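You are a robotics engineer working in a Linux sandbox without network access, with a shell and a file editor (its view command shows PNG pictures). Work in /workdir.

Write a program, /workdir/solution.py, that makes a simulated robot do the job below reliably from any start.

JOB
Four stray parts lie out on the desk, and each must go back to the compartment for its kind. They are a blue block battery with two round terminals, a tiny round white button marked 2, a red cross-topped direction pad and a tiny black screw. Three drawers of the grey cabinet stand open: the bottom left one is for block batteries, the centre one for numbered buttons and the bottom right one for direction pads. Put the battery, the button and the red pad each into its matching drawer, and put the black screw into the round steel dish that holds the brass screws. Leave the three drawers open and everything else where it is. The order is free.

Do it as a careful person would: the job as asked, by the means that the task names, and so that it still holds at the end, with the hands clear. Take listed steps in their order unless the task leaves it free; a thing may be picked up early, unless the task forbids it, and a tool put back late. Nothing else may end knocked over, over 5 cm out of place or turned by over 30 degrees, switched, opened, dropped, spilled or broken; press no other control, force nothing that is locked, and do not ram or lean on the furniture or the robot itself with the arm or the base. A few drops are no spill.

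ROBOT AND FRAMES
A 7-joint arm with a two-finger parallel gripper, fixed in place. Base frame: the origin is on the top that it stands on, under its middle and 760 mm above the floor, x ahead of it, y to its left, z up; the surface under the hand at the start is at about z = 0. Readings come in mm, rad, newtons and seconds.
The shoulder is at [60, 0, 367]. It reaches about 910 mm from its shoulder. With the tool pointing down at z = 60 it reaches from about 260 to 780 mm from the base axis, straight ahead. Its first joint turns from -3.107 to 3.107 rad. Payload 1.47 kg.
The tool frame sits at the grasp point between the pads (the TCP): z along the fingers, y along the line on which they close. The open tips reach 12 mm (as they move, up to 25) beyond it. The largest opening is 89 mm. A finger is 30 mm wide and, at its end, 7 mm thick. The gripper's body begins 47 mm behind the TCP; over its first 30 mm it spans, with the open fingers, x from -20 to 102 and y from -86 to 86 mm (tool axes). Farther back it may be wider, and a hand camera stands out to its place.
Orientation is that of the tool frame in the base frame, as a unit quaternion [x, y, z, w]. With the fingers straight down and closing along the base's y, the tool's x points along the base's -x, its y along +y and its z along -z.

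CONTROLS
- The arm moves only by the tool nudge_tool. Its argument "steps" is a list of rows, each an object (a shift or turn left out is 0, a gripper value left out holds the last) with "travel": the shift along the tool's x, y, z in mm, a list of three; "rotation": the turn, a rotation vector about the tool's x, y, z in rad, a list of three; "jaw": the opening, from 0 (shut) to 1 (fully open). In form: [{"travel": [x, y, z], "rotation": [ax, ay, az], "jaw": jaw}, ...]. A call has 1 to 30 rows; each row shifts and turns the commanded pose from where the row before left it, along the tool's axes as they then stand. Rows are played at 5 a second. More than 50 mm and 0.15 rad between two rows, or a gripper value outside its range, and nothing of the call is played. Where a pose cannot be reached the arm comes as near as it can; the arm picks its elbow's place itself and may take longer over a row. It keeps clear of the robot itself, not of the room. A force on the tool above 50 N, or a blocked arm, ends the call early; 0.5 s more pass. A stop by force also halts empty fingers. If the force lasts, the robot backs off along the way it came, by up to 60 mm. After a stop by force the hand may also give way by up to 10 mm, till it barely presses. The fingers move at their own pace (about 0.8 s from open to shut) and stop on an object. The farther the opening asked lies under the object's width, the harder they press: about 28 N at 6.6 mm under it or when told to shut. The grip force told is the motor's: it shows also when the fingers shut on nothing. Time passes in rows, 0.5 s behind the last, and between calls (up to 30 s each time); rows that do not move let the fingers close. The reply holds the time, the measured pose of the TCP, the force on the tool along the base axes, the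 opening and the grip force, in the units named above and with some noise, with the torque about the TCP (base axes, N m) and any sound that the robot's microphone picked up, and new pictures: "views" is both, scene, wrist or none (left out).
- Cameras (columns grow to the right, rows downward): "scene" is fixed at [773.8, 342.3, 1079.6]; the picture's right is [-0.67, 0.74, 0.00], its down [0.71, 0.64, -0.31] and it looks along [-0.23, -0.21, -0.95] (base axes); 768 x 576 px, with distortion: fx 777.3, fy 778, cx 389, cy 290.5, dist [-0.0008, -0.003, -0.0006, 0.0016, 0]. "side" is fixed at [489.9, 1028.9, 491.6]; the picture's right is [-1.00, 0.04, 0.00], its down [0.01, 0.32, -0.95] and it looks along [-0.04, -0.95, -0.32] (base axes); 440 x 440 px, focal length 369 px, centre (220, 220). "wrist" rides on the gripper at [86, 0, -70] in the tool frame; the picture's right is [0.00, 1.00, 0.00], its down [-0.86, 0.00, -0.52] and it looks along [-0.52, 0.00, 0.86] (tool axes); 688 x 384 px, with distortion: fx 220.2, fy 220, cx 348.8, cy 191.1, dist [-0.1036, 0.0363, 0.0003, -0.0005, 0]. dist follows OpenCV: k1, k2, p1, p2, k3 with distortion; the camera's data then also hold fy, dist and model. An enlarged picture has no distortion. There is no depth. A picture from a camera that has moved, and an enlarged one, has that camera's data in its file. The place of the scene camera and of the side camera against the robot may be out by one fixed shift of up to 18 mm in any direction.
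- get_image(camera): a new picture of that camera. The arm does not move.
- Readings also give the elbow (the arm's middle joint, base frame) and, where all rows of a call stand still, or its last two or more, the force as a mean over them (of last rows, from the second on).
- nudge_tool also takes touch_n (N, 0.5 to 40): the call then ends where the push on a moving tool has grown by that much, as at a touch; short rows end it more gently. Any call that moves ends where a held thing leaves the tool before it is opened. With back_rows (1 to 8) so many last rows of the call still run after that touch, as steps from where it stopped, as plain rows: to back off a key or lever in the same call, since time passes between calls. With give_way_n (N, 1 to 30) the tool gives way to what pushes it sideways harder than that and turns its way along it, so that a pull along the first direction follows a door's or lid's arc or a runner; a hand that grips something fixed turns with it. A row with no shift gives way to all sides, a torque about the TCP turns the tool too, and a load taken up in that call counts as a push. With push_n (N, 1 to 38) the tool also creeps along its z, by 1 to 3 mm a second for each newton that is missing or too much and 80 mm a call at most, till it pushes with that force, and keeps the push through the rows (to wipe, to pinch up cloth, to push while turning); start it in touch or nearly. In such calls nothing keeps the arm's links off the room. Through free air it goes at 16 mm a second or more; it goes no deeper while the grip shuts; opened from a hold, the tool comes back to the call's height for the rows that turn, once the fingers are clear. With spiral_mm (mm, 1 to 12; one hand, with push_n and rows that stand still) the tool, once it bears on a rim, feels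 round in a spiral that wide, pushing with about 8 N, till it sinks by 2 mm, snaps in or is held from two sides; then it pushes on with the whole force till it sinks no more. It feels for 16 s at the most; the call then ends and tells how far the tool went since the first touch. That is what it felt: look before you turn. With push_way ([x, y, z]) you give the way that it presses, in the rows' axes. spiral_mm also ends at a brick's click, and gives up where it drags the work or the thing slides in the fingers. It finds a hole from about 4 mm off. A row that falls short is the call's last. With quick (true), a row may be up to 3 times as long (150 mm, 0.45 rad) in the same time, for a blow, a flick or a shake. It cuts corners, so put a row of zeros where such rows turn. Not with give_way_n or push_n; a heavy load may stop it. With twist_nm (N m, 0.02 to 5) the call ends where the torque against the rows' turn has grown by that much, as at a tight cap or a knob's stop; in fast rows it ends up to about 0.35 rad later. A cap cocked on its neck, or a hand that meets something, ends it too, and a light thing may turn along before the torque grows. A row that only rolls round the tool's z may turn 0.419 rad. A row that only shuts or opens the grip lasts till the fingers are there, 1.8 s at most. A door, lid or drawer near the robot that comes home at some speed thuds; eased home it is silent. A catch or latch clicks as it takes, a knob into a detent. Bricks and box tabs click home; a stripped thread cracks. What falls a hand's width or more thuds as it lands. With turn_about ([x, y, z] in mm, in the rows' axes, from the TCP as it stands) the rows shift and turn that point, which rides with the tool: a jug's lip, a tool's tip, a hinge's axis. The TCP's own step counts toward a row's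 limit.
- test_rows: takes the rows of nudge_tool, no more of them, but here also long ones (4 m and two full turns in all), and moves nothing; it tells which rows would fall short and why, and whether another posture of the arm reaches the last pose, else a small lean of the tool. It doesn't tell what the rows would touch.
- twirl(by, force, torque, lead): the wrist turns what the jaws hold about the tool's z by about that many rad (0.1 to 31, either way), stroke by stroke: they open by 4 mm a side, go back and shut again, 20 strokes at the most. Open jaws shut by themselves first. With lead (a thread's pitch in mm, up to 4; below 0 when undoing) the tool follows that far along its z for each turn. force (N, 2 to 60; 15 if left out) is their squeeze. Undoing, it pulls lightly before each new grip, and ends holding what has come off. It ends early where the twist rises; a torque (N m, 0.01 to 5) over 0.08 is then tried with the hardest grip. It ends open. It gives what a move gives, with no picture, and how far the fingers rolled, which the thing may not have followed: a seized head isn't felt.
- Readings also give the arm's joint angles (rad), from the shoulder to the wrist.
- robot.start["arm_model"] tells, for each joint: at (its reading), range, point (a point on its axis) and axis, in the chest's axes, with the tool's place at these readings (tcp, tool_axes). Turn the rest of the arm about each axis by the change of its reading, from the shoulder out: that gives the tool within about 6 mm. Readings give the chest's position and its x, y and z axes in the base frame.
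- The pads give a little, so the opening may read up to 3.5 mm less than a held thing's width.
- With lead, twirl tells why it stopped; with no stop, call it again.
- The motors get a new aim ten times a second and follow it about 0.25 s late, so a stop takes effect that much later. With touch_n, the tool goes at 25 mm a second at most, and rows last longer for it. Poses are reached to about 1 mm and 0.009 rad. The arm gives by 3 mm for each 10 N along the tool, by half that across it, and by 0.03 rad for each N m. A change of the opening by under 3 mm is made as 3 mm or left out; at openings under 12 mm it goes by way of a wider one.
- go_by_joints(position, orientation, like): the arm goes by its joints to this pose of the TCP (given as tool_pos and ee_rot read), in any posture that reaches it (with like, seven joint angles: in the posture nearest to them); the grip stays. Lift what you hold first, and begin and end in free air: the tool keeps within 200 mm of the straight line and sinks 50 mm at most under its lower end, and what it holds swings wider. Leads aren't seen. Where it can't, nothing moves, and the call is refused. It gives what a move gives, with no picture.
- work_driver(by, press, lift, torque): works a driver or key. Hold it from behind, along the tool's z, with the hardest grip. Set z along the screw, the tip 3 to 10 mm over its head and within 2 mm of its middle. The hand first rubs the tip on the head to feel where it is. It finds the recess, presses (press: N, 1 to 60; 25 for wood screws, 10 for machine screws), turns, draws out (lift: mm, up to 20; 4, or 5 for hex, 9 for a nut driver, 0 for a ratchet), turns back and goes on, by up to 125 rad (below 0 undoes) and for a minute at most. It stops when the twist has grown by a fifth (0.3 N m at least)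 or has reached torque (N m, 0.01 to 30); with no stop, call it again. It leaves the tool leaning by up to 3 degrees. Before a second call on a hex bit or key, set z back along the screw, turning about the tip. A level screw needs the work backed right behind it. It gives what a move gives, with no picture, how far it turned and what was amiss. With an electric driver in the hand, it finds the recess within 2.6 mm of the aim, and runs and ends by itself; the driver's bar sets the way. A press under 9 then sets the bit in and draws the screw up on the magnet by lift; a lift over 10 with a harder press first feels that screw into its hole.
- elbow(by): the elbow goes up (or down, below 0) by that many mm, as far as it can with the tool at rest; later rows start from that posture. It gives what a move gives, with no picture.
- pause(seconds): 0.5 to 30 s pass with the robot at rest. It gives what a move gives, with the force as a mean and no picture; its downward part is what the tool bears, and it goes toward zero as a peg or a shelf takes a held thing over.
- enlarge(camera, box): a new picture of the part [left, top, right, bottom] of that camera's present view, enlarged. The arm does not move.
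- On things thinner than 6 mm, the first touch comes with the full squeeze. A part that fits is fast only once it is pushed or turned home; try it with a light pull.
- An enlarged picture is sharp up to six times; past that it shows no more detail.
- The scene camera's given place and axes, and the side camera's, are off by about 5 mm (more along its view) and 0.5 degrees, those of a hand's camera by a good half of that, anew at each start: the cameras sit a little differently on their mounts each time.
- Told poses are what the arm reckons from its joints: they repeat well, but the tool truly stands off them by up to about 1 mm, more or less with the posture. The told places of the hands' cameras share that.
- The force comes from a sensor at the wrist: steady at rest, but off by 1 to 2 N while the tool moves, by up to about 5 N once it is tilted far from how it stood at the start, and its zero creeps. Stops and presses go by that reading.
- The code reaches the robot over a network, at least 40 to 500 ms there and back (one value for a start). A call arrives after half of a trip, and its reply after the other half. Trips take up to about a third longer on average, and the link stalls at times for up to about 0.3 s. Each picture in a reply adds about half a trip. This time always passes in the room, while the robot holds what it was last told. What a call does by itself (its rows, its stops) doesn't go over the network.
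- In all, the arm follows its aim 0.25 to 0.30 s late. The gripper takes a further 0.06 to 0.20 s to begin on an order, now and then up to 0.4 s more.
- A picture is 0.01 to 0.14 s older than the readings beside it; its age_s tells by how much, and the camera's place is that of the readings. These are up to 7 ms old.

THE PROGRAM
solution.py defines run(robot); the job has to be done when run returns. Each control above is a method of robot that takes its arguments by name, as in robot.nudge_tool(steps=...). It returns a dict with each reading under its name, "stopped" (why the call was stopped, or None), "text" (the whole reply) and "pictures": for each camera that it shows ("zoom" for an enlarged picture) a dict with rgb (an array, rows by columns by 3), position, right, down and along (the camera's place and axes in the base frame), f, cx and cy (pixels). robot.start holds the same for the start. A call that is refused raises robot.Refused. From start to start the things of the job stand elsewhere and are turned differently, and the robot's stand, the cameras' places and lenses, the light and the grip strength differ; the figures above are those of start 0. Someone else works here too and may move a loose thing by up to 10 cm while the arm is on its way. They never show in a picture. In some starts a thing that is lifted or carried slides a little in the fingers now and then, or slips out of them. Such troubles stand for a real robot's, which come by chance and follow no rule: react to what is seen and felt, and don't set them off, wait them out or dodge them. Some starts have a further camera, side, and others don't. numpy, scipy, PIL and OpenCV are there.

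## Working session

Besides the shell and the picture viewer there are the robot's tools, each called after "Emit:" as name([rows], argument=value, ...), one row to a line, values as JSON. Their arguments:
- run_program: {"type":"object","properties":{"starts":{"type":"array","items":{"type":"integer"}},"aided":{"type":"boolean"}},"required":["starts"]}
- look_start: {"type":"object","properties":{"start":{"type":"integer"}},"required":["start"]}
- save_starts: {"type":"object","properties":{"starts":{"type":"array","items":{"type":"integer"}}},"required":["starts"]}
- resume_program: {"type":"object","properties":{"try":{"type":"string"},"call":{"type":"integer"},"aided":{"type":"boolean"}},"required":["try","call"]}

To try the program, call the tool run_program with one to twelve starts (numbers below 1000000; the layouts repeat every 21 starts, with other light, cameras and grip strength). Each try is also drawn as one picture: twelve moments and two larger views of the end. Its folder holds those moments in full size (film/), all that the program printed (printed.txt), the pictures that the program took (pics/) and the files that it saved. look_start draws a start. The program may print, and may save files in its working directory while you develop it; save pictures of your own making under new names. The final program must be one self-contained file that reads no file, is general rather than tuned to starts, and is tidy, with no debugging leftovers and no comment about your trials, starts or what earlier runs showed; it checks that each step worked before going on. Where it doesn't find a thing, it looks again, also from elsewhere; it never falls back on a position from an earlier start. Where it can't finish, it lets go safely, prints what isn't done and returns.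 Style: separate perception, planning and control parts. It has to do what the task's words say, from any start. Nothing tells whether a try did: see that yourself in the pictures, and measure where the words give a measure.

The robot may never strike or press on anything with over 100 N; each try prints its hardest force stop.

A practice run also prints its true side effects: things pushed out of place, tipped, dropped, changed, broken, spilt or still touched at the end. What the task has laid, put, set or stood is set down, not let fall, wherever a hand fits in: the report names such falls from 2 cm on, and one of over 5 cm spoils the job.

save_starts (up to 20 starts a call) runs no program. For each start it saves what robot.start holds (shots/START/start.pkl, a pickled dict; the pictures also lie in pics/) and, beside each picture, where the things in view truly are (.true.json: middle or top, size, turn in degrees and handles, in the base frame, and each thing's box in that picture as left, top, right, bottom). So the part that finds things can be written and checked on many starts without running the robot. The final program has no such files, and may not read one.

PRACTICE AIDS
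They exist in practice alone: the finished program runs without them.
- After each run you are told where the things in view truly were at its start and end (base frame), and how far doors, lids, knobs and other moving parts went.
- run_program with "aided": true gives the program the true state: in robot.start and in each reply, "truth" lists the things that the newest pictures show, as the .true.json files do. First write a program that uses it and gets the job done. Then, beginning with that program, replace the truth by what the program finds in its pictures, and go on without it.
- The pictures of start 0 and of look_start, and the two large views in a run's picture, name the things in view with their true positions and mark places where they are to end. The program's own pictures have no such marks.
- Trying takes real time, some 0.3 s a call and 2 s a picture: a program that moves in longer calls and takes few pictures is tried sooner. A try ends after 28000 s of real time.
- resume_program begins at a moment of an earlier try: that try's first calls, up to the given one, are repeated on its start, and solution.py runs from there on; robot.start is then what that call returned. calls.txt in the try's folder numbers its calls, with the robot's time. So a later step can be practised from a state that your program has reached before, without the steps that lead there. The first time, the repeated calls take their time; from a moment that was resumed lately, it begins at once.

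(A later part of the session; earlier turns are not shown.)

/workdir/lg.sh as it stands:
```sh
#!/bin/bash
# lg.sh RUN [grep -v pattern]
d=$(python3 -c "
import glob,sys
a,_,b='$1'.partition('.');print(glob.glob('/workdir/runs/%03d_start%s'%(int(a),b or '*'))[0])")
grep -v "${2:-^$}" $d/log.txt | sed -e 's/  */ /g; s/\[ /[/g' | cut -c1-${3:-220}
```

Emit:
run_program(starts=[117,129,130,131,132,133,134,135,136,137])

```text
start 117: the program ran to its end; ended at 772 s after 316 calls; force stops 0; side effects: none; picture: runs/045_start117/film.png
truly, at the start (base frame, mm): block battery middle [141.0, 451.0, 24.0], turned -65.0 degrees; bottom left spares cabinet drawer inside top [472.0, 401.0, 12.0], turned -90.0 degrees; face button middle [239.0, 117.0, 5.0], turned 62.0 degrees; middle middle spares cabinet drawer inside top [472.0, 285.0, 89.0], turned -90.0 degrees; red direction pad middle [293.0, 167.0, 4.0], turned -141.0 degrees; bottom right spares cabinet drawer inside top [472.0, 169.0, 12.0], turned -90.0 degrees; screw dish middle [61.0, -249.0, 12.0], turned -89.0 degrees; top left spares cabinet drawer middle [590.0, 401.0, 184.0], slid to 0.0 (shut 0.0, open 125.0); top middle spares cabinet drawer middle [590.0, 285.0, 184.0], slid to 0.0 (shut 0.0, open 125.0); face button middle [432.0, 307.0, 94.0], turned -90.0 degrees; middle middle spares cabinet drawer middle [470.0, 285.0, 107.0], slid to 120.0 (shut 0.0, open 125.0); face button middle [472.0, 307.0, 94.0], turned -90.0 degrees; face button middle [472.0, 263.0, 94.0], turned -90.0 degrees; black spare shell middle [577.0, 230.0, 620.0], turned -90.0 degrees; middle left spares cabinet drawer middle [590.0, 401.0, 107.0], slid to 0.0 (shut 0.0, open 125.0); top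 right spares cabinet drawer middle [590.0, 169.0, 184.0], slid to 0.0 (shut 0.0, open 125.0)
truly, at the end (base frame, mm): block battery middle [458.0, 391.0, 25.0], turned 139.0 degrees; bottom left spares cabinet drawer inside top [473.0, 401.0, 12.0], turned -90.0 degrees; face button middle [443.0, 283.0, 94.0], turned 157.0 degrees; middle middle spares cabinet drawer inside top [472.0, 285.0, 89.0], turned -90.0 degrees; red direction pad middle [451.0, 183.0, 20.0], turned 152.0 degrees; bottom right spares cabinet drawer inside top [472.0, 169.0, 12.0], turned -90.0 degrees; small screw middle [61.0, -248.0, 18.0], turned -44.0 degrees; screw dish middle [61.0, -249.0, 12.0], turned -89.0 degrees; brass screw middle [74.0, -251.0, 16.0], turned -35.0 degrees; brass screw middle [49.0, -264.0, 16.0], turned 95.0 degrees; brass screw middle [50.0, -246.0, 16.0], turned -155.0 degrees; brass screw middle [72.0, -235.0, 16.0], turned -105.0 degrees; grey-faced rumble motor middle [288.0, -332.0, 12.0], turned -86.0 degrees; black precision screwdriver middle [247.0, -387.0, 9.0], turned 161.0 degrees; pouch battery middle [297.0, -305.0, 13.0], turned -62.0 degrees; silver-faced rumble motor middle [311.0, -281.0, 12.0], turned -94.0 degrees
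truly, parts that move: top left spares cabinet drawer slides from 0 (shut) to 125 (open) mm: 0 at the start, 0 to 0 on the way, 0 at the end; top middle spares cabinet drawer slides from 0 (shut) to 125 (open) mm: 0 at the start, 0 to 0 on the way, 0 at the end; middle middle spares cabinet drawer slides from 0 (shut) to 125 (open) mm: 120 at the start, 120 to 120 on the way, 120 at the end; middle left spares cabinet drawer slides from 0 (shut) to 125 (open) mm: 0 at the start, 0 to 0 on the way, 0 at the end; top right spares cabinet drawer slides from 0 (shut) to 125 (open) mm: 0 at the start, 0 to 0 on the way, 0 at the end; bottom right spares cabinet drawer slides from 0 (shut) to 125 (open) mm: 120 at the start, 120 to 120 on the way, 120 at the end; bottom left spares cabinet drawer slides from 0 (shut) to 125 (open) mm: 120 at the start, 118.9 to 120 on the way, 118.9 at the end; left trigger turns from 0 (shut) to 18 (open) degrees: -0 at the start, -0 to -0 on the way, -0 at the end
battery: the part slipped out of the fingers
battery: put away
button: put away
pad: the part slipped out of the fingers
pad: the part slipped out of the fingers
pad: the part slipped out of the fingers
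pad: put away
screw: put away
all four parts are put away
cpu 186

start 129: the program ran to its end; ended at 436 s after 160 calls; force stops 0; side effects: none; picture: runs/045_start129/film.png
truly, at the start (base frame, mm): block battery middle [510.0, 392.0, 24.0], turned -146.0 degrees; bottom left spares cabinet drawer inside top [794.0, 198.0, 12.0], turned -135.0 degrees; face button middle [491.0, 272.0, 5.0], turned 60.0 degrees; middle middle spares cabinet drawer inside top [712.0, 116.0, 89.0], turned -135.0 degrees; red direction pad middle [408.0, 110.0, 4.0], turned -49.0 degrees; bottom right spares cabinet drawer inside top [630.0, 34.0, 12.0], turned -135.0 degrees; screw dish middle [168.0, 189.0, 12.0], turned 47.0 degrees; isopropyl alcohol spray trigger middle [482.0, -260.0, 180.0], turned to -0.0 degrees (shut 0.0, open 20.0); soda crystals tub middle [465.0, -281.0, 664.0], turned -135.0 degrees; blue spare shell middle [613.0, -132.0, 620.0], turned -135.0 degrees; isopropyl alcohol spray middle [504.0, -281.0, 112.0], turned -45.0 degrees; lid middle [465.0, -281.0, 716.0], turned -135.0 degrees; charge key middle [481.0, -150.0, 27.0], slid to -0.0 (shut 0.0, open 2.0); pad tester plug middle [508.0, -395.0, 140.0], turned -135.0 degrees; left trigger middle [251.0, -231.0, 40.0], turned to -0.0 degrees (shut 0.0, open 18.0); cell charger plug middle [642.0, -260.0, 140.0], turned -135.0 degrees
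truly, at the end (base frame, mm): block battery middle [800.0, 207.0, 36.0], turned 45.0 degrees; bottom left spares cabinet drawer inside top [794.0, 198.0, 12.0], turned -135.0 degrees; face button middle [680.0, 146.0, 94.0], turned 148.0 degrees; middle middle spares cabinet drawer inside top [712.0, 116.0, 89.0], turned -135.0 degrees; red direction pad middle [611.0, 49.0, 16.0], turned 101.0 degrees; bottom right spares cabinet drawer inside top [630.0, 34.0, 12.0], turned -135.0 degrees; small screw middle [173.0, 193.0, 16.0], turned -108.0 degrees; screw dish middle [168.0, 189.0, 12.0], turned 47.0 degrees; brass screw middle [187.0, 191.0, 16.0], turned -129.0 degrees; brass screw middle [159.0, 200.0, 16.0], turned 101.0 degrees; brass screw middle [173.0, 180.0, 16.0], turned -19.0 degrees; brass screw middle [150.0, 186.0, 16.0], turned 31.0 degrees; white cell pack middle [441.0, 57.0, 5.0], turned -132.0 degrees; repair card middle [361.0, 460.0, 0.0], turned -135.0 degrees; blue cell pack middle [473.0, 31.0, 5.0], turned -140.0 degrees; blue pry tool middle [291.0, -121.0, 4.0], turned -128.0 degrees
truly, parts that move: isopropyl alcohol spray trigger turns from 0 (shut) to 20 (open) degrees: -0 at the start, -0 to -0 on the way, -0 at the end; charge key slides from 0 (shut) to 2 (open) mm: -0 at the start, -0 to -0 on the way, -0 at the end; left trigger turns from 0 (shut) to 18 (open) degrees: -0 at the start, -0 to -0 on the way, -0 at the end; top right spares cabinet drawer slides from 0 (shut) to 125 (open) mm: 0 at the start, 0 to 0 on the way, 0 at the end; bottom right spares cabinet drawer slides from 0 (shut) to 125 (open) mm: 120 at the start, 120 to 120 on the way, 120 at the end; middle middle spares cabinet drawer slides from 0 (shut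) to 125 (open) mm: 120 at the start, 120 to 120 on the way, 120 at the end; bottom left spares cabinet drawer slides from 0 (shut) to 125 (open) mm: 120 at the start, 120 to 120 on the way, 120 at the end; top middle spares cabinet drawer slides from 0 (shut) to 125 (open) mm: 0 at the start, 0 to 0 on the way, 0 at the end
battery: put away
button: put away
pad: put away
screw: put away
all four parts are put away
cpu 87

start 130: the program ran to its end; ended at 397 s after 181 calls; force stops 0; side effects: none; picture: runs/045_start130/film.png
truly, at the start (base frame, mm): block battery middle [711.0, 412.0, 24.0], turned 114.0 degrees; bottom left spares cabinet drawer inside top [829.0, 233.0, 12.0], turned -135.0 degrees; face button middle [482.0, 294.0, 5.0], turned 41.0 degrees; middle middle spares cabinet drawer inside top [747.0, 151.0, 89.0], turned -135.0 degrees; red direction pad middle [543.0, 133.0, 4.0], turned 136.0 degrees; bottom right spares cabinet drawer inside top [665.0, 69.0, 12.0], turned -135.0 degrees; screw dish middle [156.0, 243.0, 12.0], turned 25.0 degrees; soda crystals tub middle [501.0, -246.0, 664.0], turned -135.0 degrees; blue spare shell middle [648.0, -97.0, 620.0], turned -135.0 degrees; isopropyl alcohol spray trigger middle [517.0, -224.0, 180.0], turned to -0.0 degrees (shut 0.0, open 20.0); isopropyl alcohol spray middle [539.0, -246.0, 112.0], turned -45.0 degrees; top right spares cabinet drawer middle [749.0, -15.0, 184.0], slid to 0.0 (shut 0.0, open 125.0); charge key middle [516.0, -114.0, 27.0], slid to -0.0 (shut 0.0, open 2.0); cell charger plug middle [678.0, -225.0, 140.0], turned -135.0 degrees; store key middle [535.0, -134.0, 27.0], slid to -0.0 (shut 0.0, open 2.0); wireless mouse box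 middle [352.0, -394.0, 705.0], turned -135.0 degrees
truly, at the end (base frame, mm): block battery middle [796.0, 240.0, 36.0], turned 138.0 degrees; bottom left spares cabinet drawer inside top [829.0, 233.0, 12.0], turned -135.0 degrees; face button middle [717.0, 182.0, 94.0], turned 106.0 degrees; middle middle spares cabinet drawer inside top [747.0, 151.0, 89.0], turned -135.0 degrees; red direction pad middle [656.0, 72.0, 16.0], turned -56.0 degrees; bottom right spares cabinet drawer inside top [665.0, 69.0, 12.0], turned -135.0 degrees; small screw middle [163.0, 246.0, 16.0], turned -92.0 degrees; screw dish middle [156.0, 243.0, 12.0], turned 25.0 degrees; brass screw middle [175.0, 238.0, 16.0], turned -152.0 degrees; brass screw middle [153.0, 256.0, 16.0], turned 78.0 degrees; brass screw middle [158.0, 232.0, 16.0], turned -42.0 degrees
truly, parts that move: isopropyl alcohol spray trigger turns from 0 (shut) to 20 (open) degrees: -0 at the start, -0 to -0 on the way, -0 at the end; top right spares cabinet drawer slides from 0 (shut) to 125 (open) mm: 0 at the start, 0 to 0 on the way, 0 at the end; charge key slides from 0 (shut) to 2 (open) mm: -0 at the start, -0 to -0 on the way, -0 at the end; store key slides from 0 (shut) to 2 (open) mm: -0 at the start, -0 to -0 on the way, -0 at the end; left trigger turns from 0 (shut) to 18 (open) degrees: -0 at the start, -0 to -0 on the way, -0 at the end; bottom right spares cabinet drawer slides from 0 (shut) to 125 (open) mm: 120 at the start, 120 to 120 on the way, 120 at the end; middle middle spares cabinet drawer slides from 0 (shut) to 125 (open) mm: 120 at the start, 120 to 120 on the way, 120 at the end; bottom left spares cabinet drawer slides from 0 (shut) to 125 (open) mm: 120 at the start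, 120 to 120.4 on the way, 120.4 at the end
battery: put away
button: the fingers closed to 0.0 mm instead of 10 mm
button: put away
pad: put away
screw: put away
all four parts are put away
cpu 102

start 131: the program ran to its end; ended at 496 s after 187 calls; force stops 0; side effects: none; picture: runs/045_start131/film.png
truly, at the start (base frame, mm): block battery middle [686.0, 334.0, 24.0], turned 120.0 degrees; bottom left spares cabinet drawer inside top [864.0, 198.0, 12.0], turned -135.0 degrees; face button middle [608.0, 233.0, 5.0], turned 153.0 degrees; middle middle spares cabinet drawer inside top [782.0, 116.0, 89.0], turned -135.0 degrees; red direction pad middle [596.0, 134.0, 4.0], turned -30.0 degrees; bottom right spares cabinet drawer inside top [700.0, 34.0, 12.0], turned -135.0 degrees; screw dish middle [279.0, 255.0, 12.0], turned -19.0 degrees
truly, at the end (base frame, mm): block battery middle [825.0, 229.0, 36.0], turned 147.0 degrees; bottom left spares cabinet drawer inside top [864.0, 198.0, 12.0], turned -135.0 degrees; face button middle [750.0, 145.0, 94.0], turned -100.0 degrees; middle middle spares cabinet drawer inside top [782.0, 116.0, 89.0], turned -135.0 degrees; red direction pad middle [683.0, 46.0, 16.0], turned 106.0 degrees; bottom right spares cabinet drawer inside top [700.0, 34.0, 12.0], turned -135.0 degrees; small screw middle [274.0, 253.0, 16.0], turned 175.0 degrees; screw dish middle [279.0, 255.0, 12.0], turned -19.0 degrees; brass screw middle [272.0, 245.0, 16.0], turned -85.0 degrees; brass screw middle [285.0, 266.0, 16.0], turned 35.0 degrees; brass screw middle [289.0, 238.0, 16.0], turned 165.0 degrees; brass screw middle [269.0, 270.0, 16.0], turned -35.0 degrees; repair card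 middle [431.0, 460.0, 0.0], turned -135.0 degrees; white cell pack middle [511.0, 57.0, 5.0], turned -132.0 degrees; blue cell pack middle [544.0, 31.0, 5.0], turned -140.0 degrees; blue pry tool middle [362.0, -121.0, 4.0], turned -128.0 degrees
truly, parts that move: isopropyl alcohol spray trigger turns from 0 (shut) to 20 (open) degrees: -0 at the start, -0 to -0 on the way, -0 at the end; charge key slides from 0 (shut) to 2 (open) mm: -0 at the start, -0 to -0 on the way, -0 at the end; top right spares cabinet drawer slides from 0 (shut) to 125 (open) mm: 0 at the start, 0 to 0 on the way, 0 at the end; bottom right spares cabinet drawer slides from 0 (shut) to 125 (open) mm: 120 at the start, 120 to 120 on the way, 120 at the end; store key slides from 0 (shut) to 2 (open) mm: -0 at the start, -0 to -0 on the way, -0 at the end; middle middle spares cabinet drawer slides from 0 (shut) to 125 (open) mm: 120 at the start, 120 to 120 on the way, 120 at the end; bottom left spares cabinet drawer slides from 0 (shut) to 125 (open) mm: 120 at the start, 120 to 120.4 on the way, 120.4 at the end; top middle spares cabinet drawer slides from 0 (shut) to 125 (open) mm: 0 at the start, 0 to 0 on the way, 0 at the end
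battery: it cannot be carried straight from where it lies
battery: put away
button: put away
pad: put away
screw: put away
all four parts are put away
cpu 118

start 132: the program ran to its end; ended at 492 s after 185 calls; force stops 0; side effects: none; picture: runs/045_start132/film.png
truly, at the start (base frame, mm): block battery middle [568.0, 275.0, 24.0], turned -129.0 degrees; face button middle [462.0, 267.0, 5.0], turned -27.0 degrees; red direction pad middle [525.0, 135.0, 4.0], turned -140.0 degrees; bottom right spares cabinet drawer inside top [700.0, 34.0, 12.0], turned -135.0 degrees; screw dish middle [421.0, 166.0, 12.0], turned 147.0 degrees; isopropyl alcohol spray trigger middle [553.0, -260.0, 180.0], turned to -0.0 degrees (shut 0.0, open 20.0); soda crystals tub middle [536.0, -281.0, 664.0], turned -135.0 degrees; white cell pack middle [511.0, 57.0, 5.0], turned -132.0 degrees; blue cell pack middle [544.0, 31.0, 5.0], turned -140.0 degrees
truly, at the end (base frame, mm): block battery middle [858.0, 184.0, 20.0], turned 158.0 degrees; face button middle [747.0, 145.0, 94.0], turned 76.0 degrees; red direction pad middle [700.0, 39.0, 16.0], turned 86.0 degrees; small screw middle [421.0, 163.0, 16.0], turned -106.0 degrees; screw dish middle [421.0, 166.0, 12.0], turned 147.0 degrees; brass screw middle [429.0, 173.0, 16.0], turned 81.0 degrees; brass screw middle [412.0, 156.0, 16.0], turned -159.0 degrees; brass screw middle [427.0, 149.0, 16.0], turned 131.0 degrees; brass screw middle [416.0, 184.0, 16.0], turned -29.0 degrees; white cell pack middle [511.0, 57.0, 5.0], turned -132.0 degrees; blue cell pack middle [544.0, 31.0, 5.0], turned -140.0 degrees; black cell pack middle [576.0, 4.0, 5.0], turned -129.0 degrees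; blue pry tool middle [362.0, -121.0, 4.0], turned -128.0 degrees; bottom right spares cabinet drawer middle [699.0, 35.0, 30.0], slid to 120.0 (shut 0.0, open 125.0); repair card middle [431.0, 460.0, 0.0], turned -135.0 degrees; charge key middle [552.0, -150.0, 27.0], slid to -0.0 (shut 0.0, open 2.0)
truly, parts that move: isopropyl alcohol spray trigger turns from 0 (shut) to 20 (open) degrees: -0 at the start, -0 to -0 on the way, -0 at the end; charge key slides from 0 (shut) to 2 (open) mm: -0 at the start, -0 to -0 on the way, -0 at the end; top right spares cabinet drawer slides from 0 (shut) to 125 (open) mm: 0 at the start, 0 to 0 on the way, 0 at the end; store key slides from 0 (shut) to 2 (open) mm: -0 at the start, -0 to -0 on the way, -0 at the end; bottom right spares cabinet drawer slides from 0 (shut) to 125 (open) mm: 120 at the start, 120 to 120 on the way, 120 at the end; middle middle spares cabinet drawer slides from 0 (shut) to 125 (open) mm: 120 at the start, 120 to 120 on the way, 120 at the end; middle right spares cabinet drawer slides from 0 (shut) to 125 (open) mm: 0 at the start, 0 to 0 on the way, 0 at the end; top middle spares cabinet drawer slides from 0 (shut) to 125 (open) mm: 0 at the start, 0 to 0 on the way, 0 at the end
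battery: it cannot be carried straight from where it lies
battery: put away
button: put away
pad: put away
screw: put away
all four parts are put away
cpu 116

start 133: the program ran to its end; ended at 413 s after 166 calls; force stops 0; side effects: none; picture: runs/045_start133/film.png
truly, at the start (base frame, mm): block battery middle [675.0, 339.0, 24.0], turned -19.0 degrees; bottom left spares cabinet drawer inside top [794.0, 198.0, 12.0], turned -135.0 degrees; face button middle [380.0, 178.0, 5.0], turned -121.0 degrees; middle middle spares cabinet drawer inside top [712.0, 116.0, 89.0], turned -135.0 degrees; red direction pad middle [496.0, 168.0, 4.0], turned 90.0 degrees; bottom right spares cabinet drawer inside top [630.0, 34.0, 12.0], turned -135.0 degrees; screw dish middle [221.0, 192.0, 12.0], turned 99.0 degrees; blue spare shell middle [613.0, -132.0, 620.0], turned -135.0 degrees
truly, at the end (base frame, mm): block battery middle [800.0, 207.0, 36.0], turned -37.0 degrees; bottom left spares cabinet drawer inside top [794.0, 198.0, 12.0], turned -135.0 degrees; face button middle [684.0, 144.0, 94.0], turned -33.0 degrees; middle middle spares cabinet drawer inside top [712.0, 116.0, 89.0], turned -135.0 degrees; red direction pad middle [611.0, 39.0, 16.0], turned 167.0 degrees; bottom right spares cabinet drawer inside top [630.0, 34.0, 12.0], turned -135.0 degrees; small screw middle [220.0, 189.0, 16.0], turned 83.0 degrees; screw dish middle [221.0, 192.0, 12.0], turned 99.0 degrees; brass screw middle [231.0, 208.0, 16.0], turned -77.0 degrees; brass screw middle [232.0, 191.0, 16.0], turned 33.0 degrees; brass screw middle [208.0, 192.0, 16.0], turned 153.0 degrees; brass screw middle [213.0, 176.0, 16.0], turned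 83.0 degrees; white cell pack middle [441.0, 57.0, 5.0], turned -132.0 degrees; repair card middle [361.0, 460.0, 0.0], turned -135.0 degrees; blue cell pack middle [473.0, 31.0, 5.0], turned -140.0 degrees; blue pry tool middle [291.0, -121.0, 4.0], turned -128.0 degrees
truly, parts that move: top right spares cabinet drawer slides from 0 (shut) to 125 (open) mm: 0 at the start, 0 to 0 on the way, 0 at the end; bottom right spares cabinet drawer slides from 0 (shut) to 125 (open) mm: 120 at the start, 120 to 120 on the way, 120 at the end; middle middle spares cabinet drawer slides from 0 (shut) to 125 (open) mm: 120 at the start, 120 to 120 on the way, 120 at the end; isopropyl alcohol spray trigger turns from 0 (shut) to 20 (open) degrees: -0 at the start, -0 to -0 on the way, -0 at the end; bottom left spares cabinet drawer slides from 0 (shut) to 125 (open) mm: 120 at the start, 120 to 120 on the way, 120 at the end; top middle spares cabinet drawer slides from 0 (shut) to 125 (open) mm: 0 at the start, 0 to 0 on the way, 0 at the end; top left spares cabinet drawer slides from 0 (shut) to 125 (open) mm: 0 at the start, 0 to 0 on the way, 0 at the end; charge key slides from 0 (shut) to 2 (open) mm: -0 at the start, -0 to -0 on the way, -0 at the end
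battery: put away
button: put away
pad: put away
screw: put away
all four parts are put away
cpu 90

start 134: the program ran to its end; ended at 475 s after 183 calls; force stops 0; side effects: none; picture: runs/045_start134/film.png
truly, at the start (base frame, mm): block battery middle [577.0, 324.0, 24.0], turned 171.0 degrees; face button middle [443.0, 231.0, 5.0], turned -11.0 degrees; red direction pad middle [493.0, 124.0, 4.0], turned -51.0 degrees; screw dish middle [372.0, 112.0, 12.0], turned -49.0 degrees; isopropyl alcohol spray trigger middle [517.0, -295.0, 180.0], turned to -0.0 degrees (shut 0.0, open 20.0); left trigger middle [287.0, -266.0, 40.0], turned to -0.0 degrees (shut 0.0, open 18.0); controller rear shell middle [369.0, -244.0, 12.0], turned -93.0 degrees; blue pry tool middle [326.0, -156.0, 4.0], turned -128.0 degrees; opened game controller middle [226.0, -256.0, 32.0], turned -152.0 degrees; isopropyl alcohol spray middle [539.0, -317.0, 112.0], turned -45.0 degrees; red battery lead middle [195.0, -248.0, 34.0]; silver-faced rumble motor middle [233.0, -207.0, 12.0], turned -139.0 degrees; pad tester plug middle [543.0, -430.0, 140.0], turned -135.0 degrees; charge key middle [516.0, -185.0, 27.0], slid to -0.0 (shut 0.0, open 2.0); inner thumbstick middle [240.0, -243.0, 11.0], turned to 0.0 degrees (shut 0.0, open 22.0); right trigger middle [202.0, -311.0, 40.0], turned to -0.0 degrees (shut 0.0, open 18.0)
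truly, at the end (base frame, mm): block battery middle [834.0, 179.0, 36.0], turned 138.0 degrees; face button middle [714.0, 111.0, 94.0], turned 93.0 degrees; red direction pad middle [636.0, 14.0, 16.0], turned 22.0 degrees; small screw middle [369.0, 112.0, 16.0], turned -129.0 degrees; screw dish middle [372.0, 112.0, 12.0], turned -49.0 degrees; brass screw middle [362.0, 107.0, 16.0], turned -115.0 degrees; brass screw middle [384.0, 119.0, 16.0], turned 5.0 degrees; brass screw middle [371.0, 129.0, 16.0], turned -65.0 degrees; brass screw middle [372.0, 93.0, 16.0], turned 135.0 degrees; white cell pack middle [476.0, 22.0, 5.0], turned -132.0 degrees; blue cell pack middle [508.0, -5.0, 5.0], turned -140.0 degrees; black cell pack middle [541.0, -32.0, 5.0], turned -129.0 degrees; blue pry tool middle [326.0, -156.0, 4.0], turned -128.0 degrees; bottom right spares cabinet drawer middle [664.0, 0.0, 30.0], slid to 120.0 (shut 0.0, open 125.0); repair card middle [396.0, 424.0, 0.0], turned -135.0 degrees; charge key middle [516.0, -185.0, 27.0], slid to -0.0 (shut 0.0, open 2.0)
truly, parts that move: isopropyl alcohol spray trigger turns from 0 (shut) to 20 (open) degrees: -0 at the start, -0 to -0 on the way, -0 at the end; left trigger turns from 0 (shut) to 18 (open) degrees: -0 at the start, -0 to -0 on the way, -0 at the end; charge key slides from 0 (shut) to 2 (open) mm: -0 at the start, -0 to -0 on the way, -0 at the end; inner thumbstick turns from 0 (shut) to 22 (open) degrees: 0 at the start, 0 to 0 on the way, 0 at the end; right trigger turns from 0 (shut) to 18 (open) degrees: -0 at the start, -0 to -0 on the way, -0 at the end; top right spares cabinet drawer slides from 0 (shut) to 125 (open) mm: 0 at the start, 0 to 0 on the way, 0 at the end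; bottom right spares cabinet drawer slides from 0 (shut) to 125 (open) mm: 120 at the start, 120 to 120 on the way, 120 at the end; middle middle spares cabinet drawer slides from 0 (shut) to 125 (open) mm: 120 at the start, 120 to 120 on the way, 120 at the end
battery: put away
button: the part slipped out of the fingers
button: put away
pad: put away
screw: put away
all four parts are put away
cpu 105

start 135: the program ran to its end; ended at 413 s after 160 calls; force stops 0; side effects: none; picture: runs/045_start135/film.png
truly, at the start (base frame, mm): block battery middle [564.0, 316.0, 24.0], turned -14.0 degrees; bottom left spares cabinet drawer inside top [829.0, 162.0, 12.0], turned -135.0 degrees; face button middle [455.0, 244.0, 5.0], turned 14.0 degrees; red direction pad middle [511.0, 108.0, 4.0], turned 135.0 degrees; screw dish middle [351.0, 80.0, 12.0], turned 43.0 degrees
truly, at the end (base frame, mm): block battery middle [837.0, 176.0, 36.0], turned -44.0 degrees; face button middle [723.0, 98.0, 94.0], turned 93.0 degrees; red direction pad middle [637.0, 9.0, 16.0], turned -165.0 degrees; small screw middle [346.0, 78.0, 16.0], turned -96.0 degrees; screw dish middle [351.0, 80.0, 12.0], turned 43.0 degrees; brass screw middle [357.0, 70.0, 16.0], turned -23.0 degrees; brass screw middle [334.0, 79.0, 16.0], turned 27.0 degrees; brass screw middle [344.0, 91.0, 16.0], turned 97.0 degrees; brass screw middle [371.0, 81.0, 16.0], turned -133.0 degrees; white cell pack middle [476.0, 22.0, 5.0], turned -132.0 degrees; blue cell pack middle [508.0, -5.0, 5.0], turned -140.0 degrees; black cell pack middle [541.0, -32.0, 5.0], turned -129.0 degrees; blue pry tool middle [326.0, -156.0, 4.0], turned -128.0 degrees; silver-faced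 rumble motor middle [233.0, -207.0, 12.0], turned -139.0 degrees; charge key middle [516.0, -185.0, 27.0], slid to -0.0 (shut 0.0, open 2.0); controller rear shell middle [369.0, -244.0, 12.0], turned -93.0 degrees
truly, parts that move: top right spares cabinet drawer slides from 0 (shut) to 125 (open) mm: 0 at the start, 0 to 0 on the way, 0 at the end; bottom right spares cabinet drawer slides from 0 (shut) to 125 (open) mm: 120 at the start, 120 to 120 on the way, 120 at the end; isopropyl alcohol spray trigger turns from 0 (shut) to 20 (open) degrees: -0 at the start, -0 to -0 on the way, -0 at the end; charge key slides from 0 (shut) to 2 (open) mm: -0 at the start, -0 to -0 on the way, -0 at the end; middle middle spares cabinet drawer slides from 0 (shut) to 125 (open) mm: 120 at the start, 120 to 120 on the way, 120 at the end; store key slides from 0 (shut) to 2 (open) mm: -0 at the start, -0 to -0 on the way, -0 at the end; top middle spares cabinet drawer slides from 0 (shut) to 125 (open) mm: 0 at the start, 0 to 0 on the way, 0 at the end; middle right spares cabinet drawer slides from 0 (shut) to 125 (open) mm: 0 at the start, 0 to 0 on the way, 0 at the end
battery: put away
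button: put away
pad: put away
screw: put away
all four parts are put away
cpu 89

start 136: the program ran to its end; ended at 367 s after 156 calls; force stops 0; side effects: none; picture: runs/045_start136/film.png
truly, at the start (base frame, mm): block battery middle [637.0, 328.0, 24.0], turned 162.0 degrees; bottom left spares cabinet drawer inside top [794.0, 198.0, 12.0], turned -135.0 degrees; face button middle [414.0, 293.0, 5.0], turned -1.0 degrees; red direction pad middle [450.0, 144.0, 4.0], turned -175.0 degrees; screw dish middle [286.0, 283.0, 12.0], turned 39.0 degrees; repair card middle [361.0, 460.0, 0.0], turned -135.0 degrees
truly, at the end (base frame, mm): block battery middle [800.0, 209.0, 36.0], turned 147.0 degrees; face button middle [676.0, 148.0, 94.0], turned 89.0 degrees; red direction pad middle [607.0, 43.0, 16.0], turned -122.0 degrees; small screw middle [283.0, 285.0, 16.0], turned -125.0 degrees; screw dish middle [286.0, 283.0, 12.0], turned 39.0 degrees; brass screw middle [305.0, 283.0, 16.0], turned -137.0 degrees; brass screw middle [290.0, 273.0, 16.0], turned -27.0 degrees; brass screw middle [279.0, 295.0, 16.0], turned 93.0 degrees; brass screw middle [268.0, 283.0, 16.0], turned 23.0 degrees; repair card middle [361.0, 460.0, 0.0], turned -135.0 degrees; white cell pack middle [441.0, 57.0, 5.0], turned -132.0 degrees; open ink pad middle [530.0, 488.0, 6.0], turned -135.0 degrees; blue cell pack middle [473.0, 31.0, 5.0], turned -140.0 degrees; rubber stamp middle [474.0, 573.0, 39.0], turned -135.0 degrees; black cell pack middle [506.0, 4.0, 5.0], turned -129.0 degrees; blue pry tool middle [291.0, -121.0, 4.0], turned -128.0 degrees
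truly, parts that move: top right spares cabinet drawer slides from 0 (shut) to 125 (open) mm: 0 at the start, 0 to 0 on the way, 0 at the end; bottom right spares cabinet drawer slides from 0 (shut) to 125 (open) mm: 120 at the start, 120 to 120 on the way, 120 at the end; isopropyl alcohol spray trigger turns from 0 (shut) to 20 (open) degrees: -0 at the start, -0 to -0 on the way, -0 at the end; middle middle spares cabinet drawer slides from 0 (shut) to 125 (open) mm: 120 at the start, 120 to 120 on the way, 120 at the end; charge key slides from 0 (shut) to 2 (open) mm: -0 at the start, -0 to -0 on the way, -0 at the end; middle right spares cabinet drawer slides from 0 (shut) to 125 (open) mm: 0 at the start, 0 to 0 on the way, 0 at the end; store key slides from 0 (shut) to 2 (open) mm: -0 at the start, -0 to -0 on the way, -0 at the end; top middle spares cabinet drawer slides from 0 (shut) to 125 (open) mm: 0 at the start, 0 to 0 on the way, 0 at the end
battery: put away
button: put away
pad: put away
screw: put away
all four parts are put away
cpu 89

start 137: the program ran to its end; ended at 605 s after 216 calls; force stops 0; side effects: none; picture: runs/045_start137/film.png
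truly, at the start (base frame, mm): block battery middle [203.0, -422.0, 24.0], turned -170.0 degrees; bottom left spares cabinet drawer inside top [233.0, -829.0, 12.0], turned 135.0 degrees; face button middle [217.0, -460.0, 5.0], turned 29.0 degrees; middle middle spares cabinet drawer inside top [151.0, -747.0, 89.0], turned 135.0 degrees; red direction pad middle [139.0, -419.0, 4.0], turned 76.0 degrees; bottom right spares cabinet drawer inside top [69.0, -665.0, 12.0], turned 135.0 degrees; screw dish middle [185.0, -104.0, 12.0], turned -46.0 degrees; blue spare shell middle [-97.0, -648.0, 620.0], turned 135.0 degrees; soda crystals tub middle [-246.0, -501.0, 664.0], turned 135.0 degrees; isopropyl alcohol spray trigger middle [-224.0, -517.0, 180.0], turned to -0.0 degrees (shut 0.0, open 20.0); black spare shell middle [37.0, -783.0, 620.0], turned 135.0 degrees; top right spares cabinet drawer middle [-15.0, -749.0, 184.0], slid to 0.0 (shut 0.0, open 125.0); cell charger plug middle [-225.0, -677.0, 140.0], turned 135.0 degrees; charge key middle [-115.0, -516.0, 27.0], slid to -0.0 (shut 0.0, open 2.0); isopropyl alcohol spray middle [-246.0, -539.0, 112.0], turned -135.0 degrees; store key middle [-134.0, -535.0, 27.0], slid to -0.0 (shut 0.0, open 2.0)
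truly, at the end (base frame, mm): block battery middle [222.0, -809.0, 25.0], turned -71.0 degrees; bottom left spares cabinet drawer inside top [233.0, -829.0, 12.0], turned 135.0 degrees; face button middle [181.0, -713.0, 94.0], turned 141.0 degrees; middle middle spares cabinet drawer inside top [151.0, -747.0, 89.0], turned 135.0 degrees; red direction pad middle [74.0, -660.0, 16.0], turned -103.0 degrees; bottom right spares cabinet drawer inside top [69.0, -665.0, 12.0], turned 135.0 degrees; small screw middle [190.0, -102.0, 16.0], turned -151.0 degrees; screw dish middle [185.0, -104.0, 12.0], turned -46.0 degrees; brass screw middle [196.0, -96.0, 16.0], turned 8.0 degrees; brass screw middle [186.0, -123.0, 16.0], turned 138.0 degrees; brass screw middle [175.0, -109.0, 16.0], turned -112.0 degrees; brass screw middle [183.0, -86.0, 16.0], turned -62.0 degrees
truly, parts that move: isopropyl alcohol spray trigger turns from 0 (shut) to 20 (open) degrees: -0 at the start, -0 to -0 on the way, -0 at the end; top right spares cabinet drawer slides from 0 (shut) to 125 (open) mm: 0 at the start, 0 to 0 on the way, 0 at the end; charge key slides from 0 (shut) to 2 (open) mm: -0 at the start, -0 to -0 on the way, -0 at the end; store key slides from 0 (shut) to 2 (open) mm: -0 at the start, -0 to -0 on the way, -0 at the end; middle middle spares cabinet drawer slides from 0 (shut) to 125 (open) mm: 120 at the start, 120 to 120 on the way, 120 at the end; bottom left spares cabinet drawer slides from 0 (shut) to 125 (open) mm: 120 at the start, 120 to 120 on the way, 120 at the end; bottom right spares cabinet drawer slides from 0 (shut) to 125 (open) mm: 120 at the start, 120 to 120 on the way, 120 at the end; left trigger turns from 0 (shut) to 18 (open) degrees: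 -0 at the start, -0 to -0 on the way, -0 at the end
battery: it cannot be carried straight from where it lies
battery: put away
button: put away
pad: put away
screw: put away
all four parts are put away
cpu 138
```

```bash
cd /workdir && for r in 45.132 45.137 45.131; do echo == $r; ./lg.sh $r x 330 | grep "plan_transfer\|PRINT" | head -5; done; ./lg.sh 45.117 x 200 | grep -B4 "PRINT.*slipped" | grep -v "^--" | cut -c1-130
```

```text
== 45.132
 plan_transfer None 9.1s
PRINT battery: it cannot be carried straight from where it lies
 plan_transfer [Rel(b19 o0 w 18 gtilt 0 gcost 0 at [250. 70. 23.] [-84. -0. -0.] drop 14 h 0 sink 3 hang -3 cost 0), Route([[299, 108, 144], [249, 39, 171], [263, 39, 116]]), Route([[263, 39, 51], [263, 39, 83], [250, 70, 83], [250, 70, 68], [250, 70, 51]])] 14.8s
 plan_transfer [Rel(b11 o0 w 18 gtilt 25 gcost 11 at [46. -105. 64.] [-91. -4. 21.] drop 44 h 29 sink 7 hang 24 cost 51), Route([[294, 137, 146], [242, 100, 154], [242, 100, 122]]), Route([[246, 72, 63], [246, 72, 95], [222, 7, 95], [153, -56, 158], [63, -106, 158], [57, -106, 136], [49, -106, 105]])] 13.6s
PRINT battery: put away
== 45.137
 plan_transfer None 9.0s
PRINT battery: it cannot be carried straight from where it lies
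 plan_transfer [Rel(b19 o0 w 26 gtilt 0 gcost 0 at [350. 160. 23.] [-126. 0. 0.] drop 14 h 0 sink 4 hang -4 cost 0), Route([[310, 266, 133], [265, 194, 151], [265, 194, 116]]), Route([[265, 194, 51], [265, 194, 83], [350, 160, 83], [350, 160, 68], [350, 160, 51]])] 15.1s
 plan_transfer [Rel(b19 o0 w 26 gtilt 0 gcost 0 at [350. 160. 23.] [-126. 0. 0.] drop 14 h 0 sink 4 hang -4 cost 0), Route([[315, 261, 142], [279, 194, 171], [265, 194, 116]]), Route([[265, 194, 51], [265, 194, 83], [350, 160, 83], [350, 160, 68], [350, 160, 51]])] 15.6s
 plan_transfer [Rel(b11 o0 w 18 gtilt 65 gcost 19 at [53. -105. 62.] [-170. -4. 66.] drop 41 h 27 sink 5 hang 23 cost 65), Route([[358, 229, 390], [300, 214, 141], [293, 202, 86]]), Route([[340, 167, 59], [340, 167, 104], [247, 56, 96], [153, -56, 88], [153, -56, 143], [111, -79, 143], [63, -106, 143], [63, -106, 98]])] 17.2s
== 45.131
 plan_transfer None 8.7s
PRINT battery: it cannot be carried straight from where it lies
 plan_transfer [Rel(b19 o0 w 26 gtilt 5 gcost 0 at [280. 170. 23.] [-105. 0. 5.] drop 14 h 0 sink 3 hang -3 cost 0), Route([[258, -14, 141], [225, -78, 152], [224, -81, 117]]), Route([[222, -86, 52], [222, -86, 64], [222, -6, 82], [280, 171, 84], [280, 171, 69], [280, 171, 52]])] 15.2s
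 plan_transfer [Rel(b11 o0 w 18 gtilt -50 gcost 9 at [53. -106. 56.] [2. -3. -52.] drop 35 h 20 sink 10 hang 15 cost 38), Route([[342, 223, 389], [334, 156, 116], [334, 156, 104]]), Route([[286, 169, 62], [286, 169, 94], [263, 103, 94], [156, -79, 124], [112, -104, 155], [62, -104, 155], [62, -104, 95]])] 13.7s
PRINT battery: put away
 #77 nudge 5 [327.6 -167.2 86.8] w 26.5 F [0.8 0. -1.3] q [1.4 0.5 -0.1 2. 0.5 0.8 0.5] 
 #78 nudge 22 [271.3 -56. 85.6] w 26.5 F [-0.3 -0.3 -1.2] q [1.4 0.4 -0.2 2.3 -0. 0.8 -0.2] 
 #79 nudge 22 [162.3 -105.7 83.6] w 0.0 F [-1.1 -0.5 -0.2] q [1.3 0.5 -0.2 2.1 -0.4 0.7 -0.9] stopped in row 17: the held thing le
 #80 nudge 1 [162.3 -105.7 83.9] w 0.0 F [-1.3 -0.4 -0.3] q [1.3 0.5 -0.2 2.1 -0.4 0.7 -0.9] 
PRINT battery: the part slipped out of the fingers
 #172 nudge 1 [179.2 118.9 26.5] w 23.1 F [0.7 -0.1 0.2] q [0.6 0.4 0.1 2.8 0.3 -0.1 -0.2] 
 #173 nudge 6 [186.6 131.1 81.2] w 23.1 F [0.7 0.1 -0.1] q [0.8 0.1 -0.2 2.9 0.1 0.1 -0.1] 
 #174 nudge 25 [166.3 126. 91.2] w 0.0 F [1. 0.2 0. ] q [0.8 0.1 -0.3 2.8 0.4 0.3 0.6] stopped in row 24: the held thing left the 
 #175 nudge 1 [166.4 126.1 91.1] w 0.0 F [1.1 0.1 -0.1] q [0.8 0.1 -0.3 2.8 0.3 0.3 0.6] 
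PRINT pad: the part slipped out of the fingers
 #199 nudge 6 [220.8 113.1 82. ] w 23.7 F [0.5 0. -0.2] q [1. 0. -0.2 2.9 -0.1 0.3 -0.4] 
 #200 nudge 28 [189.8 128.9 84.4] w 23.7 F [0.7 0.3 -0.3] q [0.9 0.1 -0.3 2.8 0.2 0.4 0.4] 
 #201 nudge 28 [165.1 140.9 85.1] w 0.0 F [1. 0.5 -0.1] q [0.8 0.1 -0.3 2.8 0.6 0.4 0.9] stopped in row 20: the held thing left th
 #202 nudge 1 [165.1 141. 85.2] w 0.0 F [1.1 0.6 0. ] q [0.8 0.1 -0.3 2.8 0.6 0.4 0.9] 
PRINT pad: the part slipped out of the fingers
 #225 nudge 1 [174.1 137.1 27.1] w 24.4 F [0.6 0.1 0.6] q [0.6 0.4 0. 2.9 0.3 -0.1 -0.2] 
 #226 nudge 6 [166.5 150.2 81.8] w 24.4 F [0.7 0.3 -0.1] q [0.7 0.1 -0.2 2.9 0.1 0.2 -0.1] 
 #227 nudge 24 [157.2 142.4 87.6] w 0.0 F [0.8 0.1 0.1] q [0.7 0.1 -0.2 2.8 0.2 0.3 0.4] stopped in row 15: the held thing left th
 #228 nudge 1 [157.4 142.7 87.7] w 0.0 F [0.7 0.3 -0.1] q [0.7 0.1 -0.2 2.8 0.2 0.3 0.4] 
PRINT pad: the part slipped out of the fingers
```

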